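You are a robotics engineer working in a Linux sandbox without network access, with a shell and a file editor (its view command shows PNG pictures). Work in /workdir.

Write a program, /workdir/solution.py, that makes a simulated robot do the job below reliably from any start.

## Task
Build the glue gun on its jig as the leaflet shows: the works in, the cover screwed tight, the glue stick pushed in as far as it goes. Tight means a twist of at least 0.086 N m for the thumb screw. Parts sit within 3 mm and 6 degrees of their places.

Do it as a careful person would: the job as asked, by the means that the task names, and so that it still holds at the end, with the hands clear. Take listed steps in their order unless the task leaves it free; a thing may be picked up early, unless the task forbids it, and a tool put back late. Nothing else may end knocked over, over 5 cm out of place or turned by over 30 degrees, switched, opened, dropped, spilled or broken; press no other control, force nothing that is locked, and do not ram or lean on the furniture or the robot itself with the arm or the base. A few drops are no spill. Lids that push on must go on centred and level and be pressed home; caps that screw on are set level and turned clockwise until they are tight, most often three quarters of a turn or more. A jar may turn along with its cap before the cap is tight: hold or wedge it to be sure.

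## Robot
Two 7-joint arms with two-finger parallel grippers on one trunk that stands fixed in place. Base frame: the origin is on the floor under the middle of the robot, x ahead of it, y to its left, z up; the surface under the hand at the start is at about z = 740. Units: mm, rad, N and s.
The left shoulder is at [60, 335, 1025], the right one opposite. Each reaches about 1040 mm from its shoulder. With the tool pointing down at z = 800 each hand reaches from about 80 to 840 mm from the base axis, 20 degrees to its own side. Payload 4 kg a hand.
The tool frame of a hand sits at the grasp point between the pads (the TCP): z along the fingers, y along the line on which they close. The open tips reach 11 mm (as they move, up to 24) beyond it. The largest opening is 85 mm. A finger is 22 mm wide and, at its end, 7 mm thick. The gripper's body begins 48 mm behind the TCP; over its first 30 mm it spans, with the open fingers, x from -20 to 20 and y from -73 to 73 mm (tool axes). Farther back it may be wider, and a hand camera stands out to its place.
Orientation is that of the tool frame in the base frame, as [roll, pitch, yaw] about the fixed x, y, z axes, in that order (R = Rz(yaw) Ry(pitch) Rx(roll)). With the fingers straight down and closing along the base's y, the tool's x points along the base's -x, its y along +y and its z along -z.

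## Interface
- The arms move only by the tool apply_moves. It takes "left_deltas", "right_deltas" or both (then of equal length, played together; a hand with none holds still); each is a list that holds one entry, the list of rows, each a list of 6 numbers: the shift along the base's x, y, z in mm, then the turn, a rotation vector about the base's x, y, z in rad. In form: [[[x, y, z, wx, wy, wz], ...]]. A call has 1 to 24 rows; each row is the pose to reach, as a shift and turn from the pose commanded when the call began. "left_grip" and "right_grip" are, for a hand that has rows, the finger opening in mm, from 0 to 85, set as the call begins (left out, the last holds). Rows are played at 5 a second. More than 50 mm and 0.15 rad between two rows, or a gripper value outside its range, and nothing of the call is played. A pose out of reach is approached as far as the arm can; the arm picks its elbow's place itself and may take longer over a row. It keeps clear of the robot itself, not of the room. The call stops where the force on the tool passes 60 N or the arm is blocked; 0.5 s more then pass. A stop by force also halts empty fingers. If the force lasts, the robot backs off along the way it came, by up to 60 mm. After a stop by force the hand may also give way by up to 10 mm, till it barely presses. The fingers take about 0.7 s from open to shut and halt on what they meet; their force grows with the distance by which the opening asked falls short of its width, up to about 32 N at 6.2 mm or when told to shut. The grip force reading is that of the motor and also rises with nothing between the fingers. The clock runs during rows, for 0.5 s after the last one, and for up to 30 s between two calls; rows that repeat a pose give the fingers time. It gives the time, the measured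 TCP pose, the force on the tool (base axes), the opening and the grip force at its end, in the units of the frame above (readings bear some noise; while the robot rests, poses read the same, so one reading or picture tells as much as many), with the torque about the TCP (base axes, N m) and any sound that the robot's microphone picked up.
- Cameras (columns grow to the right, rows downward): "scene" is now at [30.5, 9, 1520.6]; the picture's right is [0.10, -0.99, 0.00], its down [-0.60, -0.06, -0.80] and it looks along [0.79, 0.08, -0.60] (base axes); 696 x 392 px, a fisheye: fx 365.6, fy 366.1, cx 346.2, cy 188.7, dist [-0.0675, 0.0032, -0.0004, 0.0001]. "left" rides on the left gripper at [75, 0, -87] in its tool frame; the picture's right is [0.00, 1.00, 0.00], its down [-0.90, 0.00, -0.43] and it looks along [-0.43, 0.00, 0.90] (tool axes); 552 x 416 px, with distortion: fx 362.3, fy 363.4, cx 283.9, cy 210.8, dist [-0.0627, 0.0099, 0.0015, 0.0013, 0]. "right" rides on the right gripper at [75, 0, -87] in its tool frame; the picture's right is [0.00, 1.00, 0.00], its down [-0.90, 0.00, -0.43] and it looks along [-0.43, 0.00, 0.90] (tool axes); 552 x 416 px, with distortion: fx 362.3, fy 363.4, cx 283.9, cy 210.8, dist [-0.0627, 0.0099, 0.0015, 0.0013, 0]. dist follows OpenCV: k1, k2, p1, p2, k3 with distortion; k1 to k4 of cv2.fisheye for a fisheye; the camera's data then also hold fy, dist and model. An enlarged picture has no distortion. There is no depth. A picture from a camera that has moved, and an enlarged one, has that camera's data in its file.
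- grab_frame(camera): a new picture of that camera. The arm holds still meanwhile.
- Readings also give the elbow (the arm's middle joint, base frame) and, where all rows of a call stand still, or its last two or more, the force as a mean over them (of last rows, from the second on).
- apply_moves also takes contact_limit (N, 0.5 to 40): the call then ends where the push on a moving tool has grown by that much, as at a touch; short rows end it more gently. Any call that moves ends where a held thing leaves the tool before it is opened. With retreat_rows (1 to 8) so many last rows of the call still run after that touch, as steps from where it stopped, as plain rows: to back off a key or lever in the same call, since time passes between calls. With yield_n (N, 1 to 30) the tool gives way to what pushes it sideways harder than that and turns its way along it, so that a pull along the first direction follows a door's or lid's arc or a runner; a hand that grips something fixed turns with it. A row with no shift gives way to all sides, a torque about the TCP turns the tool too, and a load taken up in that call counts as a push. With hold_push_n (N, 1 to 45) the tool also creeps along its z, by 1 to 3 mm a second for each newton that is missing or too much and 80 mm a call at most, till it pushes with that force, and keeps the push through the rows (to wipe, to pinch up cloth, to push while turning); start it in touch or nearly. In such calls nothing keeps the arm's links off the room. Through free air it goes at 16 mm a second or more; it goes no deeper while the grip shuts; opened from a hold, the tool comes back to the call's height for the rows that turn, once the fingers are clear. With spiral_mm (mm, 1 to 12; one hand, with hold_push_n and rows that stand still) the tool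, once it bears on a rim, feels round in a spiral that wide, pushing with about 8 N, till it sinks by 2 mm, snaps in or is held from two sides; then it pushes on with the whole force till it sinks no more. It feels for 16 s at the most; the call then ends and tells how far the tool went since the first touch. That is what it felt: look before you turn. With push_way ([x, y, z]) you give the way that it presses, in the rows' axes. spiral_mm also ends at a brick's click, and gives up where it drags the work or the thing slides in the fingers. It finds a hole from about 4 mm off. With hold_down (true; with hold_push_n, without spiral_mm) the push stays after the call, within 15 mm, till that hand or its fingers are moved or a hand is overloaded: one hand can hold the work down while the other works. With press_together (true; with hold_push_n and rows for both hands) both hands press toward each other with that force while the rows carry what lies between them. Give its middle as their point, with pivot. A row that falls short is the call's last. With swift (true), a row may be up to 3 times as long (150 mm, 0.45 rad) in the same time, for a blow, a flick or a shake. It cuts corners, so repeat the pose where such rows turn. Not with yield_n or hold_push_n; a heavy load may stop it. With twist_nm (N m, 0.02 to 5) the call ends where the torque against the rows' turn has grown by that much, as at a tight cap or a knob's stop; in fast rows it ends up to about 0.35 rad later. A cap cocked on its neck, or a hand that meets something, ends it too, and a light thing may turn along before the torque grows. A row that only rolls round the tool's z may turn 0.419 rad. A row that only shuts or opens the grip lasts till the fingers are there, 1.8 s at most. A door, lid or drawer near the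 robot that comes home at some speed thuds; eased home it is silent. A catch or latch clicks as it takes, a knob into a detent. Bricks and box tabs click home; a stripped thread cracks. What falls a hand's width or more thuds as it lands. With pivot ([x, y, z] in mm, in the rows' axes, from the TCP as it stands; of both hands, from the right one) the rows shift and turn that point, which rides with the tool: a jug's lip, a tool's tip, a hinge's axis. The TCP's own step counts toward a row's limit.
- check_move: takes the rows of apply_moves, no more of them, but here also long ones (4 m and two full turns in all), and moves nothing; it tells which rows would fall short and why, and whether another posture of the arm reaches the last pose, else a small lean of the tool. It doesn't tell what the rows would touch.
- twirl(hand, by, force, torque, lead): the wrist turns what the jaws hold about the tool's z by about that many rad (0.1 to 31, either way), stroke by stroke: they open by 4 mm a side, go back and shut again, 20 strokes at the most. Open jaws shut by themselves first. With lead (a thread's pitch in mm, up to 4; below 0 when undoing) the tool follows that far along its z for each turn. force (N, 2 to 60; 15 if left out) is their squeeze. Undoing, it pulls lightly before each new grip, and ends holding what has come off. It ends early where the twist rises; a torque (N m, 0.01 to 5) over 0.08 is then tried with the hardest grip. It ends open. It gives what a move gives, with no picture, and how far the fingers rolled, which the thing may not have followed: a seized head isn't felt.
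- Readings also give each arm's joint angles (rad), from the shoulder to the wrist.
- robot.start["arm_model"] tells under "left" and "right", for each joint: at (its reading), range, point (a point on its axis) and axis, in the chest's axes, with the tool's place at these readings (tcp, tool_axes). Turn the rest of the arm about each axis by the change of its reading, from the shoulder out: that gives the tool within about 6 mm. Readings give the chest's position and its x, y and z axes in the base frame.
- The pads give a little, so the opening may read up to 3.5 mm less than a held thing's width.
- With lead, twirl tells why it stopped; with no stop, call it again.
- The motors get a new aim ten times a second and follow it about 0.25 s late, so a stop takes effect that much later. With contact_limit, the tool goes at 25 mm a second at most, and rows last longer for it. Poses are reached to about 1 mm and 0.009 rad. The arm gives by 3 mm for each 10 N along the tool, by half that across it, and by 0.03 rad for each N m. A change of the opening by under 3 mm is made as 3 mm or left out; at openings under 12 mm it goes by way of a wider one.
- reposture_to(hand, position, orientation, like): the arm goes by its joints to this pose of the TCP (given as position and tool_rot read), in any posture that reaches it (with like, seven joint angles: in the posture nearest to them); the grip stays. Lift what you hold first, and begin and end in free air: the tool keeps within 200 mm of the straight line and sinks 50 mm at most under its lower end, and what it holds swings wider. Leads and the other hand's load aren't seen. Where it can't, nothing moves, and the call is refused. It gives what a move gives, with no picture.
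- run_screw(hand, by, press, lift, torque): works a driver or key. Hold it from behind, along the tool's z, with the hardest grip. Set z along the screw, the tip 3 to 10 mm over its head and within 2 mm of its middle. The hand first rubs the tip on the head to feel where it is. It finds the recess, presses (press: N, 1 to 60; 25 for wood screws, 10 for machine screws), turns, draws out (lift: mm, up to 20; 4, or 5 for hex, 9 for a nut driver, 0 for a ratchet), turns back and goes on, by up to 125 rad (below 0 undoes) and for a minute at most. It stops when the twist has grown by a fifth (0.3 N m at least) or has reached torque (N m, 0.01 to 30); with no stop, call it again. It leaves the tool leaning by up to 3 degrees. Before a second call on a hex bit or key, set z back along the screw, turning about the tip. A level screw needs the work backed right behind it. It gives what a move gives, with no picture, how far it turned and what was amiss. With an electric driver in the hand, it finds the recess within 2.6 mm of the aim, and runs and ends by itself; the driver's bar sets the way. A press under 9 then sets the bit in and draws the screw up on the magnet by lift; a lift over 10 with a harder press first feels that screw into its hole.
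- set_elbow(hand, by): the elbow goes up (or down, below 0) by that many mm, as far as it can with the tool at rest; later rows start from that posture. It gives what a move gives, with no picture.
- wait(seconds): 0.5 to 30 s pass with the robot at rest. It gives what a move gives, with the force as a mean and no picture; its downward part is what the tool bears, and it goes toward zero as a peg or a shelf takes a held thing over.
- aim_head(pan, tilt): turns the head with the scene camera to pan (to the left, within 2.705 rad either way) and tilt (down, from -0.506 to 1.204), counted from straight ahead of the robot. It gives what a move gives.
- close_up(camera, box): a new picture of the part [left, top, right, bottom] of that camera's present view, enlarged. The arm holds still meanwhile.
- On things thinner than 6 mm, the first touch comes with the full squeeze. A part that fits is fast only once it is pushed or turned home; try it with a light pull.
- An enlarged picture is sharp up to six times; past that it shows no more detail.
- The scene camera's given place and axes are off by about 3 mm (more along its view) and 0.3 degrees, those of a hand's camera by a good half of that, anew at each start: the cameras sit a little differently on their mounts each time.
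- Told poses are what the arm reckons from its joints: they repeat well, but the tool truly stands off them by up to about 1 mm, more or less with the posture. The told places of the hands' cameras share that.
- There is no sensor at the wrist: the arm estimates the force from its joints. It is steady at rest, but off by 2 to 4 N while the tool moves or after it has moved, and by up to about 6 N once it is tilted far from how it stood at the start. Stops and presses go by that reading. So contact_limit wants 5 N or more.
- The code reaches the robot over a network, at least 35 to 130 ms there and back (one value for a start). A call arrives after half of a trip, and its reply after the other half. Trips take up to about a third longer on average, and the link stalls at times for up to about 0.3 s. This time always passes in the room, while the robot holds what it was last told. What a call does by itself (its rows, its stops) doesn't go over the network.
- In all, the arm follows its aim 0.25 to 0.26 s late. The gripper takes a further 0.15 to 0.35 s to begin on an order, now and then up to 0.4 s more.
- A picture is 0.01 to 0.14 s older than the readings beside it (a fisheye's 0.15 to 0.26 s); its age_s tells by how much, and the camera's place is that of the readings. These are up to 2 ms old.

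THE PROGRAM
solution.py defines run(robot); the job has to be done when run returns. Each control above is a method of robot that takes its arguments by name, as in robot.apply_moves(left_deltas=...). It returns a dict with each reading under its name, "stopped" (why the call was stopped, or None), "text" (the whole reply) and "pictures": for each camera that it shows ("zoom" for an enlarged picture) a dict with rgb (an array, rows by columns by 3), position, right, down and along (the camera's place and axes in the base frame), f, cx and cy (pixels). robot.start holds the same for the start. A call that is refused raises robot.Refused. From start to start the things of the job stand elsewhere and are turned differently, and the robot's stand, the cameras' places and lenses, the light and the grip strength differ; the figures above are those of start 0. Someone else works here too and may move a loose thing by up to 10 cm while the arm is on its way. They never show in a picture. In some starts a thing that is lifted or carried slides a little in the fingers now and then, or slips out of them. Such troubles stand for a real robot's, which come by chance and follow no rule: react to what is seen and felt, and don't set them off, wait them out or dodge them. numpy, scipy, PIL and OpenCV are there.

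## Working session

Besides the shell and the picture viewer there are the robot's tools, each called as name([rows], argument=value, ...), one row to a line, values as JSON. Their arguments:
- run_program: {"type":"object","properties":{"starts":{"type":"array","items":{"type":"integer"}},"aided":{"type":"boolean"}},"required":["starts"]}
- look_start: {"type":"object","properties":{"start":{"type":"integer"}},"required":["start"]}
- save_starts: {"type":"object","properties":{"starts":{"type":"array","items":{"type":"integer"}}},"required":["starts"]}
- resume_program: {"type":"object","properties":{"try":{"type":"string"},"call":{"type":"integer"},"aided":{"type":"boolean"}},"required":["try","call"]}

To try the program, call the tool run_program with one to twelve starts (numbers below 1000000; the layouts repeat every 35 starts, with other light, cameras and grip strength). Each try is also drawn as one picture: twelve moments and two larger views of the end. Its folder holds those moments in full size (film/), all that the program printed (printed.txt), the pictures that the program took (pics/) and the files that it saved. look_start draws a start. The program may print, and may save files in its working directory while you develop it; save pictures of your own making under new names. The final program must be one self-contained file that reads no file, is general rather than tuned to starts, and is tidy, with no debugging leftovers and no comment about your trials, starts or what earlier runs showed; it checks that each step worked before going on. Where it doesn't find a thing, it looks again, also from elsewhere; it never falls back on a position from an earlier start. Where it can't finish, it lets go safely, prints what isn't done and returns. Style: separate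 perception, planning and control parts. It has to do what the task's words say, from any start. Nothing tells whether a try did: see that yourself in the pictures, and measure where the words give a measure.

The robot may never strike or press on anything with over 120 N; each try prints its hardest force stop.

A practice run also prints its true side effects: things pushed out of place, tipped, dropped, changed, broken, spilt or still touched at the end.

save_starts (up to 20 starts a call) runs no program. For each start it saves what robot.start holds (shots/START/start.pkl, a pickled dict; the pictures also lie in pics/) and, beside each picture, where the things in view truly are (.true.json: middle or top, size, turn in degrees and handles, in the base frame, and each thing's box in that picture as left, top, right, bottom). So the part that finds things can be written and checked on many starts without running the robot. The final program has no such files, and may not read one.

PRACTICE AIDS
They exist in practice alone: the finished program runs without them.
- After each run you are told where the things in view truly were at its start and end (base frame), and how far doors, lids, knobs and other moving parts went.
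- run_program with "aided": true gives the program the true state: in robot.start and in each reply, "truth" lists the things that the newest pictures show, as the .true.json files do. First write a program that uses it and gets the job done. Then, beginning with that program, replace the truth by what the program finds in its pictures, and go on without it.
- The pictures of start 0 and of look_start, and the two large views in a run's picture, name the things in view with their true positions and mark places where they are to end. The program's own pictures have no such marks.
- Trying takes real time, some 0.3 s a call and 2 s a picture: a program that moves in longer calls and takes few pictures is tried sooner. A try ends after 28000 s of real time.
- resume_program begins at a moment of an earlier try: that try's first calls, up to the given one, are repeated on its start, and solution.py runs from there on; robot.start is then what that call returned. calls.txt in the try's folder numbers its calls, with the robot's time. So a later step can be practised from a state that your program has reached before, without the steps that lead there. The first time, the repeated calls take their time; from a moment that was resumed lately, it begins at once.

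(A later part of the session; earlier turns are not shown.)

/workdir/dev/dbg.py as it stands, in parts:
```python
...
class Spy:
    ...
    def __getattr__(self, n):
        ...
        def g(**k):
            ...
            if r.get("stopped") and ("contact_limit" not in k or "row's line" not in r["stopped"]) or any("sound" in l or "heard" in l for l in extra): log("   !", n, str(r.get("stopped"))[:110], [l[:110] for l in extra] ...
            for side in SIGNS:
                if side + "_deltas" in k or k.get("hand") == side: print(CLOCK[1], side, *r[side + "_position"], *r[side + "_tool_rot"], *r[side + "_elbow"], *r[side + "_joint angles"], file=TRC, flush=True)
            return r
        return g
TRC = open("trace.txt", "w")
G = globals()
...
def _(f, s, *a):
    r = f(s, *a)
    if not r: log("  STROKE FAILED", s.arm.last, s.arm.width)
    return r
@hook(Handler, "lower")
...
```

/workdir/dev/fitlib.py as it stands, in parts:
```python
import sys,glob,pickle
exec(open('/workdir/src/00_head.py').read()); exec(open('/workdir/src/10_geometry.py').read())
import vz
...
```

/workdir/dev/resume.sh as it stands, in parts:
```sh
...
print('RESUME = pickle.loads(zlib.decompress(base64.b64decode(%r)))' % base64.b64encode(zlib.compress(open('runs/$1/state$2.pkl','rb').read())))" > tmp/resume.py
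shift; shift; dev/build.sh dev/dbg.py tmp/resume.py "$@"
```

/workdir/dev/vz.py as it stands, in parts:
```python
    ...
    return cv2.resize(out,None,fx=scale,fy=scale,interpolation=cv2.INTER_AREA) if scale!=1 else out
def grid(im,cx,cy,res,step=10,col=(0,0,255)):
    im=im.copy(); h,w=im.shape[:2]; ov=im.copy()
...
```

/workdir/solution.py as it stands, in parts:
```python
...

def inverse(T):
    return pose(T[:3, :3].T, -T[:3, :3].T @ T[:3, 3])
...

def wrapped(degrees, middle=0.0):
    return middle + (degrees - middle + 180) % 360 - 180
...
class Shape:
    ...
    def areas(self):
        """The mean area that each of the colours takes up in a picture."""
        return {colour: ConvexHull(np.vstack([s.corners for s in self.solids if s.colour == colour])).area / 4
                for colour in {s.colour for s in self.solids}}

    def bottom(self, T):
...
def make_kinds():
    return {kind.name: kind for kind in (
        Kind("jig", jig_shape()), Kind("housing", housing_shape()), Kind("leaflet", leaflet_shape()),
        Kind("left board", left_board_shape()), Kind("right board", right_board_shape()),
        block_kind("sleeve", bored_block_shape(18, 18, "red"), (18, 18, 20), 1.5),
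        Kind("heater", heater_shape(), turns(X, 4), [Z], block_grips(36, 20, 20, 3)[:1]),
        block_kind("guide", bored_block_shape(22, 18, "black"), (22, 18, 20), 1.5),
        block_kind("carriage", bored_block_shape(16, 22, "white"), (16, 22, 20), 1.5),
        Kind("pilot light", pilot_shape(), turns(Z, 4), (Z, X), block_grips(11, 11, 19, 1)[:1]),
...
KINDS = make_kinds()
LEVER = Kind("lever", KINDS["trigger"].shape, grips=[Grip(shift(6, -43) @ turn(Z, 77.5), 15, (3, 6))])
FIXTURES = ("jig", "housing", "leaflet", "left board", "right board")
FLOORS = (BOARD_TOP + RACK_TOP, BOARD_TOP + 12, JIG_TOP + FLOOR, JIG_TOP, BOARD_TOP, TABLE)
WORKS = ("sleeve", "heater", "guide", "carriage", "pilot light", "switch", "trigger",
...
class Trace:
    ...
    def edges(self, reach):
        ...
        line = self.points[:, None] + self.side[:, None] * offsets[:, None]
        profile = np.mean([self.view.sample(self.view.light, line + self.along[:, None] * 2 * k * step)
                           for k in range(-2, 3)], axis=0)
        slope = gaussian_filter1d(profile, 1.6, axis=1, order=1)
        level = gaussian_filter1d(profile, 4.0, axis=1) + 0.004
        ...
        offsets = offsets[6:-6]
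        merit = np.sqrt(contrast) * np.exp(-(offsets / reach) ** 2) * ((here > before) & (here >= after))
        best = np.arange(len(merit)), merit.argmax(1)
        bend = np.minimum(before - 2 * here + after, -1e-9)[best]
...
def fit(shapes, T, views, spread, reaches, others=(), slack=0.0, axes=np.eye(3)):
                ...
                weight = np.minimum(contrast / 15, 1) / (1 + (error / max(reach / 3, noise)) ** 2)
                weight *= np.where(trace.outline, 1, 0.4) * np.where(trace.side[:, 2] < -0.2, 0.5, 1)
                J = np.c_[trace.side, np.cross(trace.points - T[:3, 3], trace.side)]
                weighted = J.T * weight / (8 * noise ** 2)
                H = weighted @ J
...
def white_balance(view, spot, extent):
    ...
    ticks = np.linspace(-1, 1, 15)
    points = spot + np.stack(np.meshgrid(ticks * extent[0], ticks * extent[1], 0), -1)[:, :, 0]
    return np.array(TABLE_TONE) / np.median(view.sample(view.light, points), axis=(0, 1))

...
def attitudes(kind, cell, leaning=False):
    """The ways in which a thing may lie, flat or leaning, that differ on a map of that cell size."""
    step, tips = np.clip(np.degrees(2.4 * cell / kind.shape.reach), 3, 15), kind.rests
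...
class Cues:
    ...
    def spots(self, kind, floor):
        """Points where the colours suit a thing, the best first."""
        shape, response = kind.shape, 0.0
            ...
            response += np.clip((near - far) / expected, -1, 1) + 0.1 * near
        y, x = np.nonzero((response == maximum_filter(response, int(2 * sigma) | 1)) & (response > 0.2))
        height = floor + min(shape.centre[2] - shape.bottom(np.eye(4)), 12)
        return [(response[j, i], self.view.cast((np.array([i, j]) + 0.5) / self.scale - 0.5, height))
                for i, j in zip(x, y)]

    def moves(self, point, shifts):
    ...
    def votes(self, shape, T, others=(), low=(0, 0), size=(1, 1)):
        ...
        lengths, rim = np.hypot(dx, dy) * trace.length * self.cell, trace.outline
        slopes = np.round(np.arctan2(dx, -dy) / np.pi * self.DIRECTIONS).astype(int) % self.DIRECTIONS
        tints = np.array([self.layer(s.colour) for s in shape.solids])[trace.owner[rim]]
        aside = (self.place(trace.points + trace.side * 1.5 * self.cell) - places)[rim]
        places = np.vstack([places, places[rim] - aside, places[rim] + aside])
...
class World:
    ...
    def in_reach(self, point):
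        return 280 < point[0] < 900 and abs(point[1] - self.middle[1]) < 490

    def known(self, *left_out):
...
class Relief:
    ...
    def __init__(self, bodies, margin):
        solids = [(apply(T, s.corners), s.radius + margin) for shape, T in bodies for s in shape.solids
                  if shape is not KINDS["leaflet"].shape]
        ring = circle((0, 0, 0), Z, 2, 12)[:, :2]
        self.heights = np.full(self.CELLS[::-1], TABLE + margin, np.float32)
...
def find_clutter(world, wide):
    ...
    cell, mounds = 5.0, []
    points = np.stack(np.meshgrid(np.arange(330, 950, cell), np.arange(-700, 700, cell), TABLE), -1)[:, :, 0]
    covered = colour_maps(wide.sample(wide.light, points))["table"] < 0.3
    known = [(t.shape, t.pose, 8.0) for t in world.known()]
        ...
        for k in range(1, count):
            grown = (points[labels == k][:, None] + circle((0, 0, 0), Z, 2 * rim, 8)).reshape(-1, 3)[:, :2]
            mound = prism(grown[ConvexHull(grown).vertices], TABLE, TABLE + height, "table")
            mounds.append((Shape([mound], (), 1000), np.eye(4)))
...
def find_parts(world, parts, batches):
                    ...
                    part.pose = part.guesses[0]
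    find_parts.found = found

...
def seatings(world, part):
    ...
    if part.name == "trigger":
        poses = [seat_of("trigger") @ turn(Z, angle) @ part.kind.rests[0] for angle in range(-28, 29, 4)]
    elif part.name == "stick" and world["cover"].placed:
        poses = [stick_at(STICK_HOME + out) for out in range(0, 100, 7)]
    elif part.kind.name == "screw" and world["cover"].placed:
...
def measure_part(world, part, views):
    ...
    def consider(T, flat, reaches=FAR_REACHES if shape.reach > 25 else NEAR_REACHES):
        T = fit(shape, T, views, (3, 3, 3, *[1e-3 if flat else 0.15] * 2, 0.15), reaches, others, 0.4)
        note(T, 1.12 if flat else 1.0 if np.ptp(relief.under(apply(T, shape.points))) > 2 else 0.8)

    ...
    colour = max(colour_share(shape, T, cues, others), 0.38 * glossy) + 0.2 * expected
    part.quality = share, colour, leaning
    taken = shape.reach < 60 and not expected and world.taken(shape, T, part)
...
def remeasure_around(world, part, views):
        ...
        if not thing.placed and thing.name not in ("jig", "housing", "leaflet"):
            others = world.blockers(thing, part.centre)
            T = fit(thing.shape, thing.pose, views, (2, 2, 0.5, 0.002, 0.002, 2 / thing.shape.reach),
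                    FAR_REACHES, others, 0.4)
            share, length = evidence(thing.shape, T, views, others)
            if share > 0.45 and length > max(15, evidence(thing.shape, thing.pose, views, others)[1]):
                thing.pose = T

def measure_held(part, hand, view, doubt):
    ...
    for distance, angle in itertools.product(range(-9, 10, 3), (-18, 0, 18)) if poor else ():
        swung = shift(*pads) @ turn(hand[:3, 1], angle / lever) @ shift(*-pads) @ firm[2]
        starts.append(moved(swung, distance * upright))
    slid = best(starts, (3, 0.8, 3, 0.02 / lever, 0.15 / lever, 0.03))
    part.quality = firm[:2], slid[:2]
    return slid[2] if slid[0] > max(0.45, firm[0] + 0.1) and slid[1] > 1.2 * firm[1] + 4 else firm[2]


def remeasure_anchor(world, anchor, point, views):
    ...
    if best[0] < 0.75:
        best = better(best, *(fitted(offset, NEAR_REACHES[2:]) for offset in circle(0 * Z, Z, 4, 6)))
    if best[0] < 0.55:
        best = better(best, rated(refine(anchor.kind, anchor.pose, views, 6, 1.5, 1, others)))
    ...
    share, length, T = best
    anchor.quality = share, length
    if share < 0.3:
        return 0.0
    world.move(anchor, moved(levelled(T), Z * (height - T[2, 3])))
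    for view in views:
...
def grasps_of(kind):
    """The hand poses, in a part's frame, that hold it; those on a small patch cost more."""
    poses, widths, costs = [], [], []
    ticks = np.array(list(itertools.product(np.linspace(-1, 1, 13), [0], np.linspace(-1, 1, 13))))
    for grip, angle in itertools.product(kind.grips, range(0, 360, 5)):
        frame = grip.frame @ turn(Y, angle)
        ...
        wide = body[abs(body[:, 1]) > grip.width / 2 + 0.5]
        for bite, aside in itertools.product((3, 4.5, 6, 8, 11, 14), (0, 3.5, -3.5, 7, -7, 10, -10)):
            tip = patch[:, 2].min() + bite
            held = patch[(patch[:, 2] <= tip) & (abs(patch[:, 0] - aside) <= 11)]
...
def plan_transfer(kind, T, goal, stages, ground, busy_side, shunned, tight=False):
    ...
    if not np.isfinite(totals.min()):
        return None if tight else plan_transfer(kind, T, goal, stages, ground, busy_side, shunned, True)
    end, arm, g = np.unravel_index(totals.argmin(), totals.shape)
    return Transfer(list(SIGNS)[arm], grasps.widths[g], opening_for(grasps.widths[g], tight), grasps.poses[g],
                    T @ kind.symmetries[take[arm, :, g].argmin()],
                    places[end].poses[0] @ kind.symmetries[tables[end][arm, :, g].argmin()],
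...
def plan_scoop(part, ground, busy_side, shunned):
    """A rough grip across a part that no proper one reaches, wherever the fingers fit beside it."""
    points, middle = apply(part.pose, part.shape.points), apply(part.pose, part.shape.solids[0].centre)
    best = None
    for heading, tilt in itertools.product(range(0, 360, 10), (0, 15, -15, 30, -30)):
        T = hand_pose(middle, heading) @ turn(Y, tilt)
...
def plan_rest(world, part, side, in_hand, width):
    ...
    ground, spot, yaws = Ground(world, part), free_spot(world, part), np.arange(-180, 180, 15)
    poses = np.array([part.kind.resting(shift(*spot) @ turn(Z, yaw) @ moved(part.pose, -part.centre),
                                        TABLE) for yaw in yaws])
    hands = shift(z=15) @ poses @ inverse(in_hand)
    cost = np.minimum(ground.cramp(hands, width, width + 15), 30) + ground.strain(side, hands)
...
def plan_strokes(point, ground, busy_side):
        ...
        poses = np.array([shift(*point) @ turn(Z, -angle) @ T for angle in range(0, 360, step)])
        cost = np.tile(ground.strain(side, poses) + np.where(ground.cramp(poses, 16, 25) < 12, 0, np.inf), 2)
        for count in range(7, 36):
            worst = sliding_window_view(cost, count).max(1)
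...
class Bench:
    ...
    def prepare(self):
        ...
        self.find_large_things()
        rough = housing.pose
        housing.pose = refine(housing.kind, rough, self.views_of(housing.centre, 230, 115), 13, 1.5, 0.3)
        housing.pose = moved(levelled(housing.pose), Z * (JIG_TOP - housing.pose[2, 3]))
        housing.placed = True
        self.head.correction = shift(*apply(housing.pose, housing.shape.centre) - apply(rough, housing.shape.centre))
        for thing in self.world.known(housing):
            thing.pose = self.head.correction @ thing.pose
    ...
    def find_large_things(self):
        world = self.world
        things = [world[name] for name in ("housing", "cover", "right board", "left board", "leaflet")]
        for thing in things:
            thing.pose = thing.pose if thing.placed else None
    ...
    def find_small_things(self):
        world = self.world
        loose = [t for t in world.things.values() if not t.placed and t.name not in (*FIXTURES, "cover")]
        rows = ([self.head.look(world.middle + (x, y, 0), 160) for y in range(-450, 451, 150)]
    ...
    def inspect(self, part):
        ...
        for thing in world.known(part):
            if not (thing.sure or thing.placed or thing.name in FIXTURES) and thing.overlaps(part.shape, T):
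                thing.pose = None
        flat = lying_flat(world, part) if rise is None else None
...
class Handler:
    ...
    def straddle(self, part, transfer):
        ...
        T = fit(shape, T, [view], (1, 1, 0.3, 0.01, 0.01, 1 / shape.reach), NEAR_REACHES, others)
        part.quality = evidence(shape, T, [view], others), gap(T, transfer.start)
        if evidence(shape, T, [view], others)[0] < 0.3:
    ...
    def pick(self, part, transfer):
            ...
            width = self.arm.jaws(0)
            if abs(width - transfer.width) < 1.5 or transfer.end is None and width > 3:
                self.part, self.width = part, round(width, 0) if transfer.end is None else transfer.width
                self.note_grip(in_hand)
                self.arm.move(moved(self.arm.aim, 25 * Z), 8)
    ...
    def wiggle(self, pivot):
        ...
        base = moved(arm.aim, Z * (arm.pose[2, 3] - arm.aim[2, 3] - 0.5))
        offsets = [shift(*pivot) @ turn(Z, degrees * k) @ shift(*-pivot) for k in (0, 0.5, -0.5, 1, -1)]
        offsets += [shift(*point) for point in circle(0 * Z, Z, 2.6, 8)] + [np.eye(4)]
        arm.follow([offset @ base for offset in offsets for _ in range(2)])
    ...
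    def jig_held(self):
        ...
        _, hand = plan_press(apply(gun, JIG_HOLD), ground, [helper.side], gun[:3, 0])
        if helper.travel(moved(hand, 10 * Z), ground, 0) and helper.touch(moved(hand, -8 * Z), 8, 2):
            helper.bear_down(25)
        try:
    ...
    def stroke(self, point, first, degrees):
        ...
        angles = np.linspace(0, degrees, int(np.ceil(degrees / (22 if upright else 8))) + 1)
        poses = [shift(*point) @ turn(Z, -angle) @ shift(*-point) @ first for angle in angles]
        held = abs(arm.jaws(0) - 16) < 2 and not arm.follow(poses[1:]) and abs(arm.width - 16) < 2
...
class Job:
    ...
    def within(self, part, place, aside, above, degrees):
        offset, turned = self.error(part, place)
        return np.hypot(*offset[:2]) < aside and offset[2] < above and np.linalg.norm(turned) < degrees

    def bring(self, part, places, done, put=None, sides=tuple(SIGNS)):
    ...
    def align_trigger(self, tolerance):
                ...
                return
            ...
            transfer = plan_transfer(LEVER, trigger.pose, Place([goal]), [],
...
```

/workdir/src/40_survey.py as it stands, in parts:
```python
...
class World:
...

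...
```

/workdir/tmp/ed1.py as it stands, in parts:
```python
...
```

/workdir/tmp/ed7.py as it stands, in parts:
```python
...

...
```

```bash
cd /workdir && cat > tmp/ed9.py <<'E'
exec(open('tmp/ed1.py').read())
g,m,v,t,s,p,c,j=['src/%s.py'%n for n in ('10_geometry','20_models','30_vision','35_match','40_survey','50_planning','60_control','70_job')]
sub(g,'''        return {colour: ConvexHull(np.vstack([s.corners for s in self.solids if s.colour == colour])).area / 4
                for colour in {s.colour for s in self.solids}}
''','''        corners = {}
        for s in self.solids:
            corners.setdefault(s.colour, []).extend(s.corners)
        return {colour: ConvexHull(points).area / 4 for colour, points in corners.items()}
''')
sub(m,'''        Kind("jig", jig_shape()), Kind("housing", housing_shape()), Kind("leaflet", leaflet_shape()),
        Kind("left board", left_board_shape()), Kind("right board", right_board_shape()),
''','''        Kind("jig", jig_shape()),
        Kind("housing", housing_shape()),
        Kind("leaflet", leaflet_shape()),
        Kind("left board", left_board_shape()),
        Kind("right board", right_board_shape()),
''')
sub(m,'''LEVER = Kind("lever", KINDS["trigger"].shape, grips=[Grip(shift(6, -43) @ turn(Z, 77.5), 15, (3, 6))])''',
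'''LEVER = Kind("lever", KINDS["trigger"].shape,
             grips=[Grip(shift(6, -43) @ turn(Z, 77.5), 15, (3, 6))])''')
sub(v,'''        profile = np.mean([self.view.sample(self.view.light, line + self.along[:, None] * 2 * k * step)
                           for k in range(-2, 3)], axis=0)
''','''        beside = 2 * step * self.along[:, None]
        profile = np.mean([self.view.sample(self.view.light, line + k * beside)
                           for k in range(-2, 3)], axis=0)
''')
sub(v,'''        merit = np.sqrt(contrast) * np.exp(-(offsets / reach) ** 2) * ((here > before) & (here >= after))
''','''        peak = (here > before) & (here >= after)
        merit = np.sqrt(contrast) * np.exp(-(offsets / reach) ** 2) * peak
''')
sub(v,'''                weight *= np.where(trace.outline, 1, 0.4) * np.where(trace.side[:, 2] < -0.2, 0.5, 1)
''','''                weight *= np.where(trace.outline, 1, 0.4)
                weight *= np.where(trace.side[:, 2] < -0.2, 0.5, 1)
''')
sub(t,'''    """The ways in which a thing may lie, flat or leaning, that differ on a map of that cell size."""''',
'''    """The ways in which a thing may lie, flat or leaning, that a map of such cells tells apart."""''')
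sub(t,'''        y, x = np.nonzero((response == maximum_filter(response, int(2 * sigma) | 1)) & (response > 0.2))
''','''        peaks = (response == maximum_filter(response, int(2 * sigma) | 1)) & (response > 0.2)
''')
sub(t,'''        return [(response[j, i], self.view.cast((np.array([i, j]) + 0.5) / self.scale - 0.5, height))
                for i, j in zip(x, y)]
''','''        places = (np.argwhere(peaks)[:, ::-1] + 0.5) / self.scale - 0.5
        return list(zip(response[peaks], (self.view.cast(place, height) for place in places)))
''')
sub(t,'''        """Points where the colours suit a thing, the best first."""''','''        """Scored points where the colours suit a thing."""''')
sub(t,'''        slopes = np.round(np.arctan2(dx, -dy) / np.pi * self.DIRECTIONS).astype(int) % self.DIRECTIONS
''','''        slopes = np.round(np.arctan2(dx, -dy) / np.pi * self.DIRECTIONS).astype(int)
        slopes %= self.DIRECTIONS
''')
sub(s,'''        solids = [(apply(T, s.corners), s.radius + margin) for shape, T in bodies for s in shape.solids
                  if shape is not KINDS["leaflet"].shape]
''','''        solids = [(apply(T, s.corners), s.radius + margin) for shape, T in bodies
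                  if shape is not KINDS["leaflet"].shape for s in shape.solids]
''')
sub(s,'''    points = np.stack(np.meshgrid(np.arange(330, 950, cell), np.arange(-700, 700, cell), TABLE), -1)[:, :, 0]
''','''    points = grid(np.arange(330, 950, cell), np.arange(-700, 700, cell), TABLE)
''')
sub(t,'''    points = spot + np.stack(np.meshgrid(ticks * extent[0], ticks * extent[1], 0), -1)[:, :, 0]
''','''    points = spot + grid(ticks * extent[0], ticks * extent[1], 0)
''')
sub(g,'''def wrapped(''','''def grid(xs, ys, z):
    """Level points in rows and columns."""
    return np.stack(np.meshgrid(xs, ys, z), -1)[:, :, 0]


def wrapped(''')
sub(s,'''            grown = (points[labels == k][:, None] + circle((0, 0, 0), Z, 2 * rim, 8)).reshape(-1, 3)[:, :2]
''','''            grown = np.vstack(points[labels == k][:, None] + circle(0 * Z, Z, 2 * rim, 8))[:, :2]
''')
sub(s,'''        poses = [seat_of("trigger") @ turn(Z, angle) @ part.kind.rests[0] for angle in range(-28, 29, 4)]
''','''        poses = [seat_of("trigger") @ turn(Z, angle) @ part.kind.rests[0]
                 for angle in range(-28, 29, 4)]
''')
sub(s,'''        T = fit(shape, T, views, (3, 3, 3, *[1e-3 if flat else 0.15] * 2, 0.15), reaches, others, 0.4)
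''','''        lean = 1e-3 if flat else 0.15
        T = fit(shape, T, views, (3, 3, 3, lean, lean, 0.15), reaches, others, 0.4)
''')
sub(s,'''            others = world.blockers(thing, part.centre)
            T = fit(thing.shape, thing.pose, views, (2, 2, 0.5, 0.002, 0.002, 2 / thing.shape.reach),
                    FAR_REACHES, others, 0.4)
            share, length = evidence(thing.shape, T, views, others)
            if share > 0.45 and length > max(15, evidence(thing.shape, thing.pose, views, others)[1]):
''','''            shape, others = thing.shape, world.blockers(thing, part.centre)
            T = fit(shape, thing.pose, views, (2, 2, 0.5, 0.002, 0.002, 2 / shape.reach),
                    FAR_REACHES, others, 0.4)
            share, length = evidence(shape, T, views, others)
            if share > 0.45 and length > max(15, evidence(shape, thing.pose, views, others)[1]):
''')
sub(s,'''    return slid[2] if slid[0] > max(0.45, firm[0] + 0.1) and slid[1] > 1.2 * firm[1] + 4 else firm[2]
''','''    has_slid = slid[0] > max(0.45, firm[0] + 0.1) and slid[1] > 1.2 * firm[1] + 4
    return slid[2] if has_slid else firm[2]
''')
sub(s,'''        best = better(best, *(fitted(offset, NEAR_REACHES[2:]) for offset in circle(0 * Z, Z, 4, 6)))
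''','''        best = better(best, *(fitted(step, NEAR_REACHES[2:]) for step in circle(0 * Z, Z, 4, 6)))
''')
sub(p,'''        for bite, aside in itertools.product((3, 4.5, 6, 8, 11, 14), (0, 3.5, -3.5, 7, -7, 10, -10)):
''','''        for bite, aside in itertools.product(bites, asides):
''')
sub(p,'''    poses, widths, costs = [], [], []
    ticks =''','''    poses, widths, costs = [], [], []
    bites, asides = (3, 4.5, 6, 8, 11, 14), (0, 3.5, -3.5, 7, -7, 10, -10)
    ticks =''')
sub(p,'''        return None if tight else plan_transfer(kind, T, goal, stages, ground, busy_side, shunned, True)
''','''        if tight:
            return None
        return plan_transfer(kind, T, goal, stages, ground, busy_side, shunned, True)
''')
sub(p,'''    return Transfer(list(SIGNS)[arm], grasps.widths[g], opening_for(grasps.widths[g], tight), grasps.poses[g],
''','''    width = grasps.widths[g]
    return Transfer(list(SIGNS)[arm], width, opening_for(width, tight), grasps.poses[g],
''')
sub(p,'''    points, middle = apply(part.pose, part.shape.points), apply(part.pose, part.shape.solids[0].centre)
    best = None
''','''    points = apply(part.pose, part.shape.points)
    middle, best = apply(part.pose, part.shape.solids[0].centre), None
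''')
sub(p,'''    poses = np.array([part.kind.resting(shift(*spot) @ turn(Z, yaw) @ moved(part.pose, -part.centre),
                                        TABLE) for yaw in yaws])
''','''    centred = moved(part.pose, -part.centre)
    poses = np.array([part.kind.resting(shift(*spot) @ turn(Z, yaw) @ centred, TABLE)
                      for yaw in yaws])
''')
sub(p,'''        cost = np.tile(ground.strain(side, poses) + np.where(ground.cramp(poses, 16, 25) < 12, 0, np.inf), 2)
''','''        free = ground.cramp(poses, 16, 25) < 12
        cost = np.tile(np.where(free, ground.strain(side, poses), np.inf), 2)
''')
sub(p,'''        apart = np.degrees(np.arccos((unit(rays @ sideways) @ unit(sideways @ (eye - point))).clip(-1, 1)))
        cost += (np.maximum(42 - apart, 0) / 10) ** 2
''','''        cosine = (unit(rays @ sideways) @ unit(sideways @ (eye - point))).clip(-1, 1)
        cost += (np.maximum(42 - np.degrees(np.arccos(cosine)), 0) / 10) ** 2
''')
sub(j,'''        rough = housing.pose
        housing.pose = refine(housing.kind, rough, self.views_of(housing.centre, 230, 115), 13, 1.5, 0.3)
        housing.pose = moved(levelled(housing.pose), Z * (JIG_TOP - housing.pose[2, 3]))
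        housing.placed = True
        self.head.correction = shift(*apply(housing.pose, housing.shape.centre) - apply(rough, housing.shape.centre))
''','''        rough = housing.centre
        T = refine(housing.kind, housing.pose, self.views_of(rough, 230, 115), 13, 1.5, 0.3)
        housing.pose, housing.placed = level_at(T, JIG_TOP), True
        self.head.correction = shift(*housing.centre - rough)
''')
sub(g,'''def grid(''','''def level_at(T, height):
    return moved(levelled(T), Z * (height - T[2, 3]))


def grid(''')
sub(s,'moved(levelled(T), Z * (height - T[2, 3]))','level_at(T, height)')
sub(j,'moved(levelled(cover.pose), Z * (JIG_TOP + COVER_TOP - cover.pose[2, 3]))','level_at(cover.pose, JIG_TOP + COVER_TOP)')
sub(j,'''        things = [world[name] for name in ("housing", "cover", "right board", "left board", "leaflet")]
''','''        things = [world[name] for name in LARGE if name != "jig"]
''')
sub(m,'''FLOORS = ''','''LARGE = (*FIXTURES, "cover")
FLOORS = ''')
sub(j,'''t.name not in (*FIXTURES, "cover")]''','''t.name not in LARGE]''')
sub(j,'''        views = self.views_of(spot, distance, radius, axis=part.pose[:3, 0] * (part.name == "stick"))
''','''        axis = part.pose[:3, 0] * (part.name == "stick")
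        views = self.views_of(spot, distance, radius, axis=axis)
''')
sub(j,'''            if not (thing.sure or thing.placed or thing.name in FIXTURES) and thing.overlaps(part.shape, T):
''','''            guessed = not (thing.sure or thing.placed or thing.name in FIXTURES)
            if guessed and thing.overlaps(part.shape, T):
''')
sub(j,'''            if abs(width - transfer.width) < 1.5 or transfer.end is None and width > 3:
                self.part, self.width = part, round(width, 0) if transfer.end is None else transfer.width
''','''            rough = transfer.end is None
            if abs(width - transfer.width) < 1.5 or rough and width > 3:
                self.part, self.width = part, round(width, 0) if rough else transfer.width
''')
sub(j,'''        offsets = [shift(*pivot) @ turn(Z, degrees * k) @ shift(*-pivot) for k in (0, 0.5, -0.5, 1, -1)]
''','''        offsets = [turn_about(pivot, Z, degrees * k) for k in (0, 0.5, -0.5, 1, -1)]
''')
sub(g,'''def inverse(''','''def turn_about(point, axis, degrees):
    return shift(*point) @ turn(axis, degrees) @ shift(*-point)


def inverse(''')
sub(j,'''[shift(*point) @ turn(Z, -angle) @ shift(*-point) @ first for angle in angles]''','''[turn_about(point, Z, -angle) @ first for angle in angles]''')
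sub(s,'''shift(*pads) @ turn(hand[:3, 1], angle / lever) @ shift(*-pads) @ firm[2]''','''turn_about(pads, hand[:3, 1], angle / lever) @ firm[2]''')
sub(j,'''        if helper.travel(moved(hand, 10 * Z), ground, 0) and helper.touch(moved(hand, -8 * Z), 8, 2):
''','''        arrived = helper.travel(moved(hand, 10 * Z), ground, 0)
        if arrived and helper.touch(moved(hand, -8 * Z), 8, 2):
''')
sub(j,'''        return np.hypot(*offset[:2]) < aside and offset[2] < above and np.linalg.norm(turned) < degrees
''','''        return (np.hypot(*offset[:2]) < aside and offset[2] < above
                and np.linalg.norm(turned) < degrees)
''')
sub(j,'''            goal = nudged(trigger.pose, np.r_[0, 0, 0, -Z * np.radians(angle + 2.2 * np.sign(angle))])
''','''            goal = turn_about(trigger.pose[:3, 3], Z, -angle - 2.2 * np.sign(angle)) @ trigger.pose
''')
sub(j,'''            transfer = plan_transfer(stick.kind, stick.pose, Place([self.gun @ home], None, sides), [],
                                     bench.ground(stick), bench.arm.side, shunned, True)
''','''            transfer = plan_transfer(stick.kind, stick.pose, Place([self.gun @ home], None, sides),
                                     [], bench.ground(stick), bench.arm.side, shunned, True)
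''')
sub(s,'''        return 280 < point[0] < 900 and abs(point[1] - self.middle[1]) < 490
''','''        leaflet = self["leaflet"].pose
        behind, aside, _ = -np.inf * np.ones(3) if leaflet is None else apply(inverse(leaflet), point)
        return (280 < point[0] < 900 and abs(point[1] - self.middle[1]) < 490
                and (behind < -9 or abs(aside) > 220))
''')
for f,l in ((s,'    find_parts.found = found'),(s,'    part.quality = share, colour, leaning'),(s,'    part.quality = firm[:2], slid[:2]'),(s,'    anchor.quality = share, length'),(j,'        part.quality = evidence(shape, T, [view], others), gap(T, transfer.start)'),(j,'            cover.heights = heights')):
    sub(f,l+'\n',l+'  # DBG\n')
E
python tmp/ed9.py && cat > dev/build.sh <<'E'
#!/bin/bash
# usage: build.sh [extra files appended]; without extras the '# DBG' lines are dropped
cd /workdir
python - "$@" <<'P'
import sys,glob
text="\n\n\n".join(open(f).read().strip("\n") for f in sorted(glob.glob("src/*.py")))+"\n"
if len(sys.argv)==1: text="".join(l for l in text.splitlines(True) if not l.endswith("# DBG\n"))
open("solution.py","w").write(text+"".join(open(f).read() for f in sys.argv[1:]))
P
python -m py_compile solution.py && wc -l solution.py
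E
dev/build.sh && awk 'length>100 {print FILENAME":"FNR": "$0}' solution.py; grep -n "in_reach" src/*.py
```

```text
2549 solution.py
solution.py:959:         behind, aside, _ = -np.inf * np.ones(3) if leaflet is None else apply(inverse(leaflet), point)
src/40_survey.py:48:    def in_reach(self, point):
src/40_survey.py:155:                spots = [spot for _, spot in cues.spots(KINDS[name], floor) if world.in_reach(spot)]
src/40_survey.py:196:                 if world.in_reach(spot) and relief.under(spot) < CRUISE - 25
src/40_survey.py:203:                if world.in_reach(apply(T, kind.shape.centre)):
```

```bash
cd /workdir && python - <<'E'
exec(open('tmp/ed1.py').read())
cut('src/40_survey.py','    def in_reach(self, point):','    def known(self','''    def in_reach(self, point):
        """Whether a hand can get to a point: on the table, and not at or behind the leaflet."""
        if self["leaflet"].pose is not None:
            behind, aside, _ = apply(inverse(self["leaflet"].pose), point)
            if behind > -9 and abs(aside) < 220:
                return False
        return 280 < point[0] < 900 and abs(point[1] - self.middle[1]) < 490

''')
sub('dev/dbg.py','''    r = f(s, *a)
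    if not r: log("  STROKE FAILED", s.arm.last, s.arm.width)
''','''    TORQ.clear(); r = f(s, *a)
    if not r: log("  STROKE FAILED", s.arm.last, s.arm.width)
    if a[2] == 50: log("  twist", s.arm.side, [tuple(round(float(x), 3) for x in q) for q in TORQ])
''')
sub('dev/dbg.py','''            for side in SIGNS:
                if side + "_deltas" in k or''','''            for side in SIGNS:
                if side + "_deltas" in k: TORQ.append((r[side + "_ft_torque"][2], r[side + "_grasp_force"]))
                if side + "_deltas" in k or''')
sub('dev/dbg.py','''TRC = open(''','''TORQ = []
TRC = open(''')
E
ls runs/041_start1 | grep -v "^n[0-9]\|state"; head -5 runs/041_start1/calls.txt; dev/build.sh dev/dbg.py; OMP_NUM_THREADS=1 timeout 200 python dev/q25.py 2>&1 | tail -7; cat dev/q3.py | head -30
```

```text
calls.txt
film
film.png
log.txt
pics
printed.txt
rec.pkl
solution.py
trace.txt
1 2.6 s apply_moves
2 5.2 s apply_moves
3 5.4 s close_up
4 6.8 s apply_moves
5 6.9 s close_up
2723 solution.py
4.670825719833374
[ 673.171 -119.25   780.669] [-0.163 -0.125  0.979] (np.float64(0.6719966996950131), np.float64(410.30002496478437))
(np.float64(0.7768697254277855), np.float32(0.5103228), True) 5.209226131439209 (array([ 673.514, -115.047,  778.578]), array([-0.168, -0.123,  0.978]))
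(np.float64(0.7767988177005881), np.float32(0.65703267), True) 4.7950944900512695 (array([ 673.515, -115.046,  778.579]), array([-0.168, -0.123,  0.978]))
794 (np.float64(0.6505427848446721), np.float64(1.1445034861564636), False) 4.741675615310669 (array([131.667,   0.092,  11.871]), array([ 0.999, -0.006, -0.048]), np.True_)
829 (np.float64(0.7117827837243124), np.float64(1.101508092880249), False) 4.239132404327393 (array([130.321,   0.115,   9.842]), array([ 0.997, -0.005, -0.072]), np.True_)
842 (np.float64(0.65518893223088), np.float32(0.8781151), False) 4.863499402999878 (array([89.326, -0.012, 28.018]), array([-0.999, -0.033, -0.   ]), np.False_)
exec(open('/workdir/dev/lib.py').read())
from multiprocessing import Pool
cv2.setNumThreads(1)
def one(s):
    V,T=load(s); t=time.time(); W=World(); msg=[]
    def look(c,r): return V[8] if r>250 else min(V[5:8],key=lambda v:v.off_centre(c))
    find_fixtures(W,V[0],look); miss=[n for n in FIXTURES+('cover',) if W[n].pose is None]; t1=time.time()
    hv=[v for v in V if v.tag=='housing']; H=W['housing']
    G=refine(H.kind,H.pose,hv,12,1.5,.3); off=(G[:3,3]-H.pose[:3,3])*(1,1,0); e=evidence(H.shape,G,hv)
    for x in W.known(): x.pose=moved(x.pose,off)
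    for v in V[:9]: v.pose=moved(v.pose,off)
    H.pose=W['jig'].pose=G
    W.clutter=find_clutter(W,V[0]); parts=[x for x in W.things.values() if x.pose is None]; t2=time.time(); miss2=find_parts(W,parts,V[1:5]); t3=time.time()
    msg.append('%d off %s housing share %.2f missing %s %s  %.1fs %.1fs'%(s,off[:2].round(1),e[0],miss,[m.name for m in miss2],t1-t,t3-t2))
    for x in W.known():
        tr=[y for y in T if y['name']==TN.get(x.kind.name) and 'centre' in y]
        if not tr: continue
        d=min((x.centre-y['centre'] for y in tr),key=np.linalg.norm)
        alt=[f[0] for f in find_parts.found if f[1] is x.kind and not any(p.overlaps(x.shape,f[2]) for p in W.known() if p.kind is x.kind)]
        sc=getattr(x,'score',0)
        if x.name not in('housing','cover') and (np.abs(d).max()>7 or (alt and max(alt)>.7*sc)): msg.append('   %s d %s score %.0f alt %.0f'%(x.name,d.round(),sc,max(alt,default=0)))
    im=drawv(V[0],[(Shape(a.solids,(),4),b) if a.reach>50 else (a,b) for a,b in W.bodies()],2)[350:850]
    return s,msg,im,dict({x.name:x.pose for x in W.known()},clutter=W.clutter),{x.name:getattr(x,'score',0) for x in W.known()}
with Pool(2) as p: R=p.map(one,[int(a) for a in sys.argv[1:]] or list(datafiles()),1)
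for r in R: print('\n'.join(r[1]))
for n in R[0][4]: print(n,[int(r[4].get(n,-1)) for r in R]) if R[0][4][n] else 0
pickle.dump({r[0]:r[3] for r in R},open('/workdir/data/worlds.pkl','wb'))
vz.save('/workdir/tmp/a.png',vz.sheet([r[2] for r in R],3,.48,[r[0] for r in R]))
```

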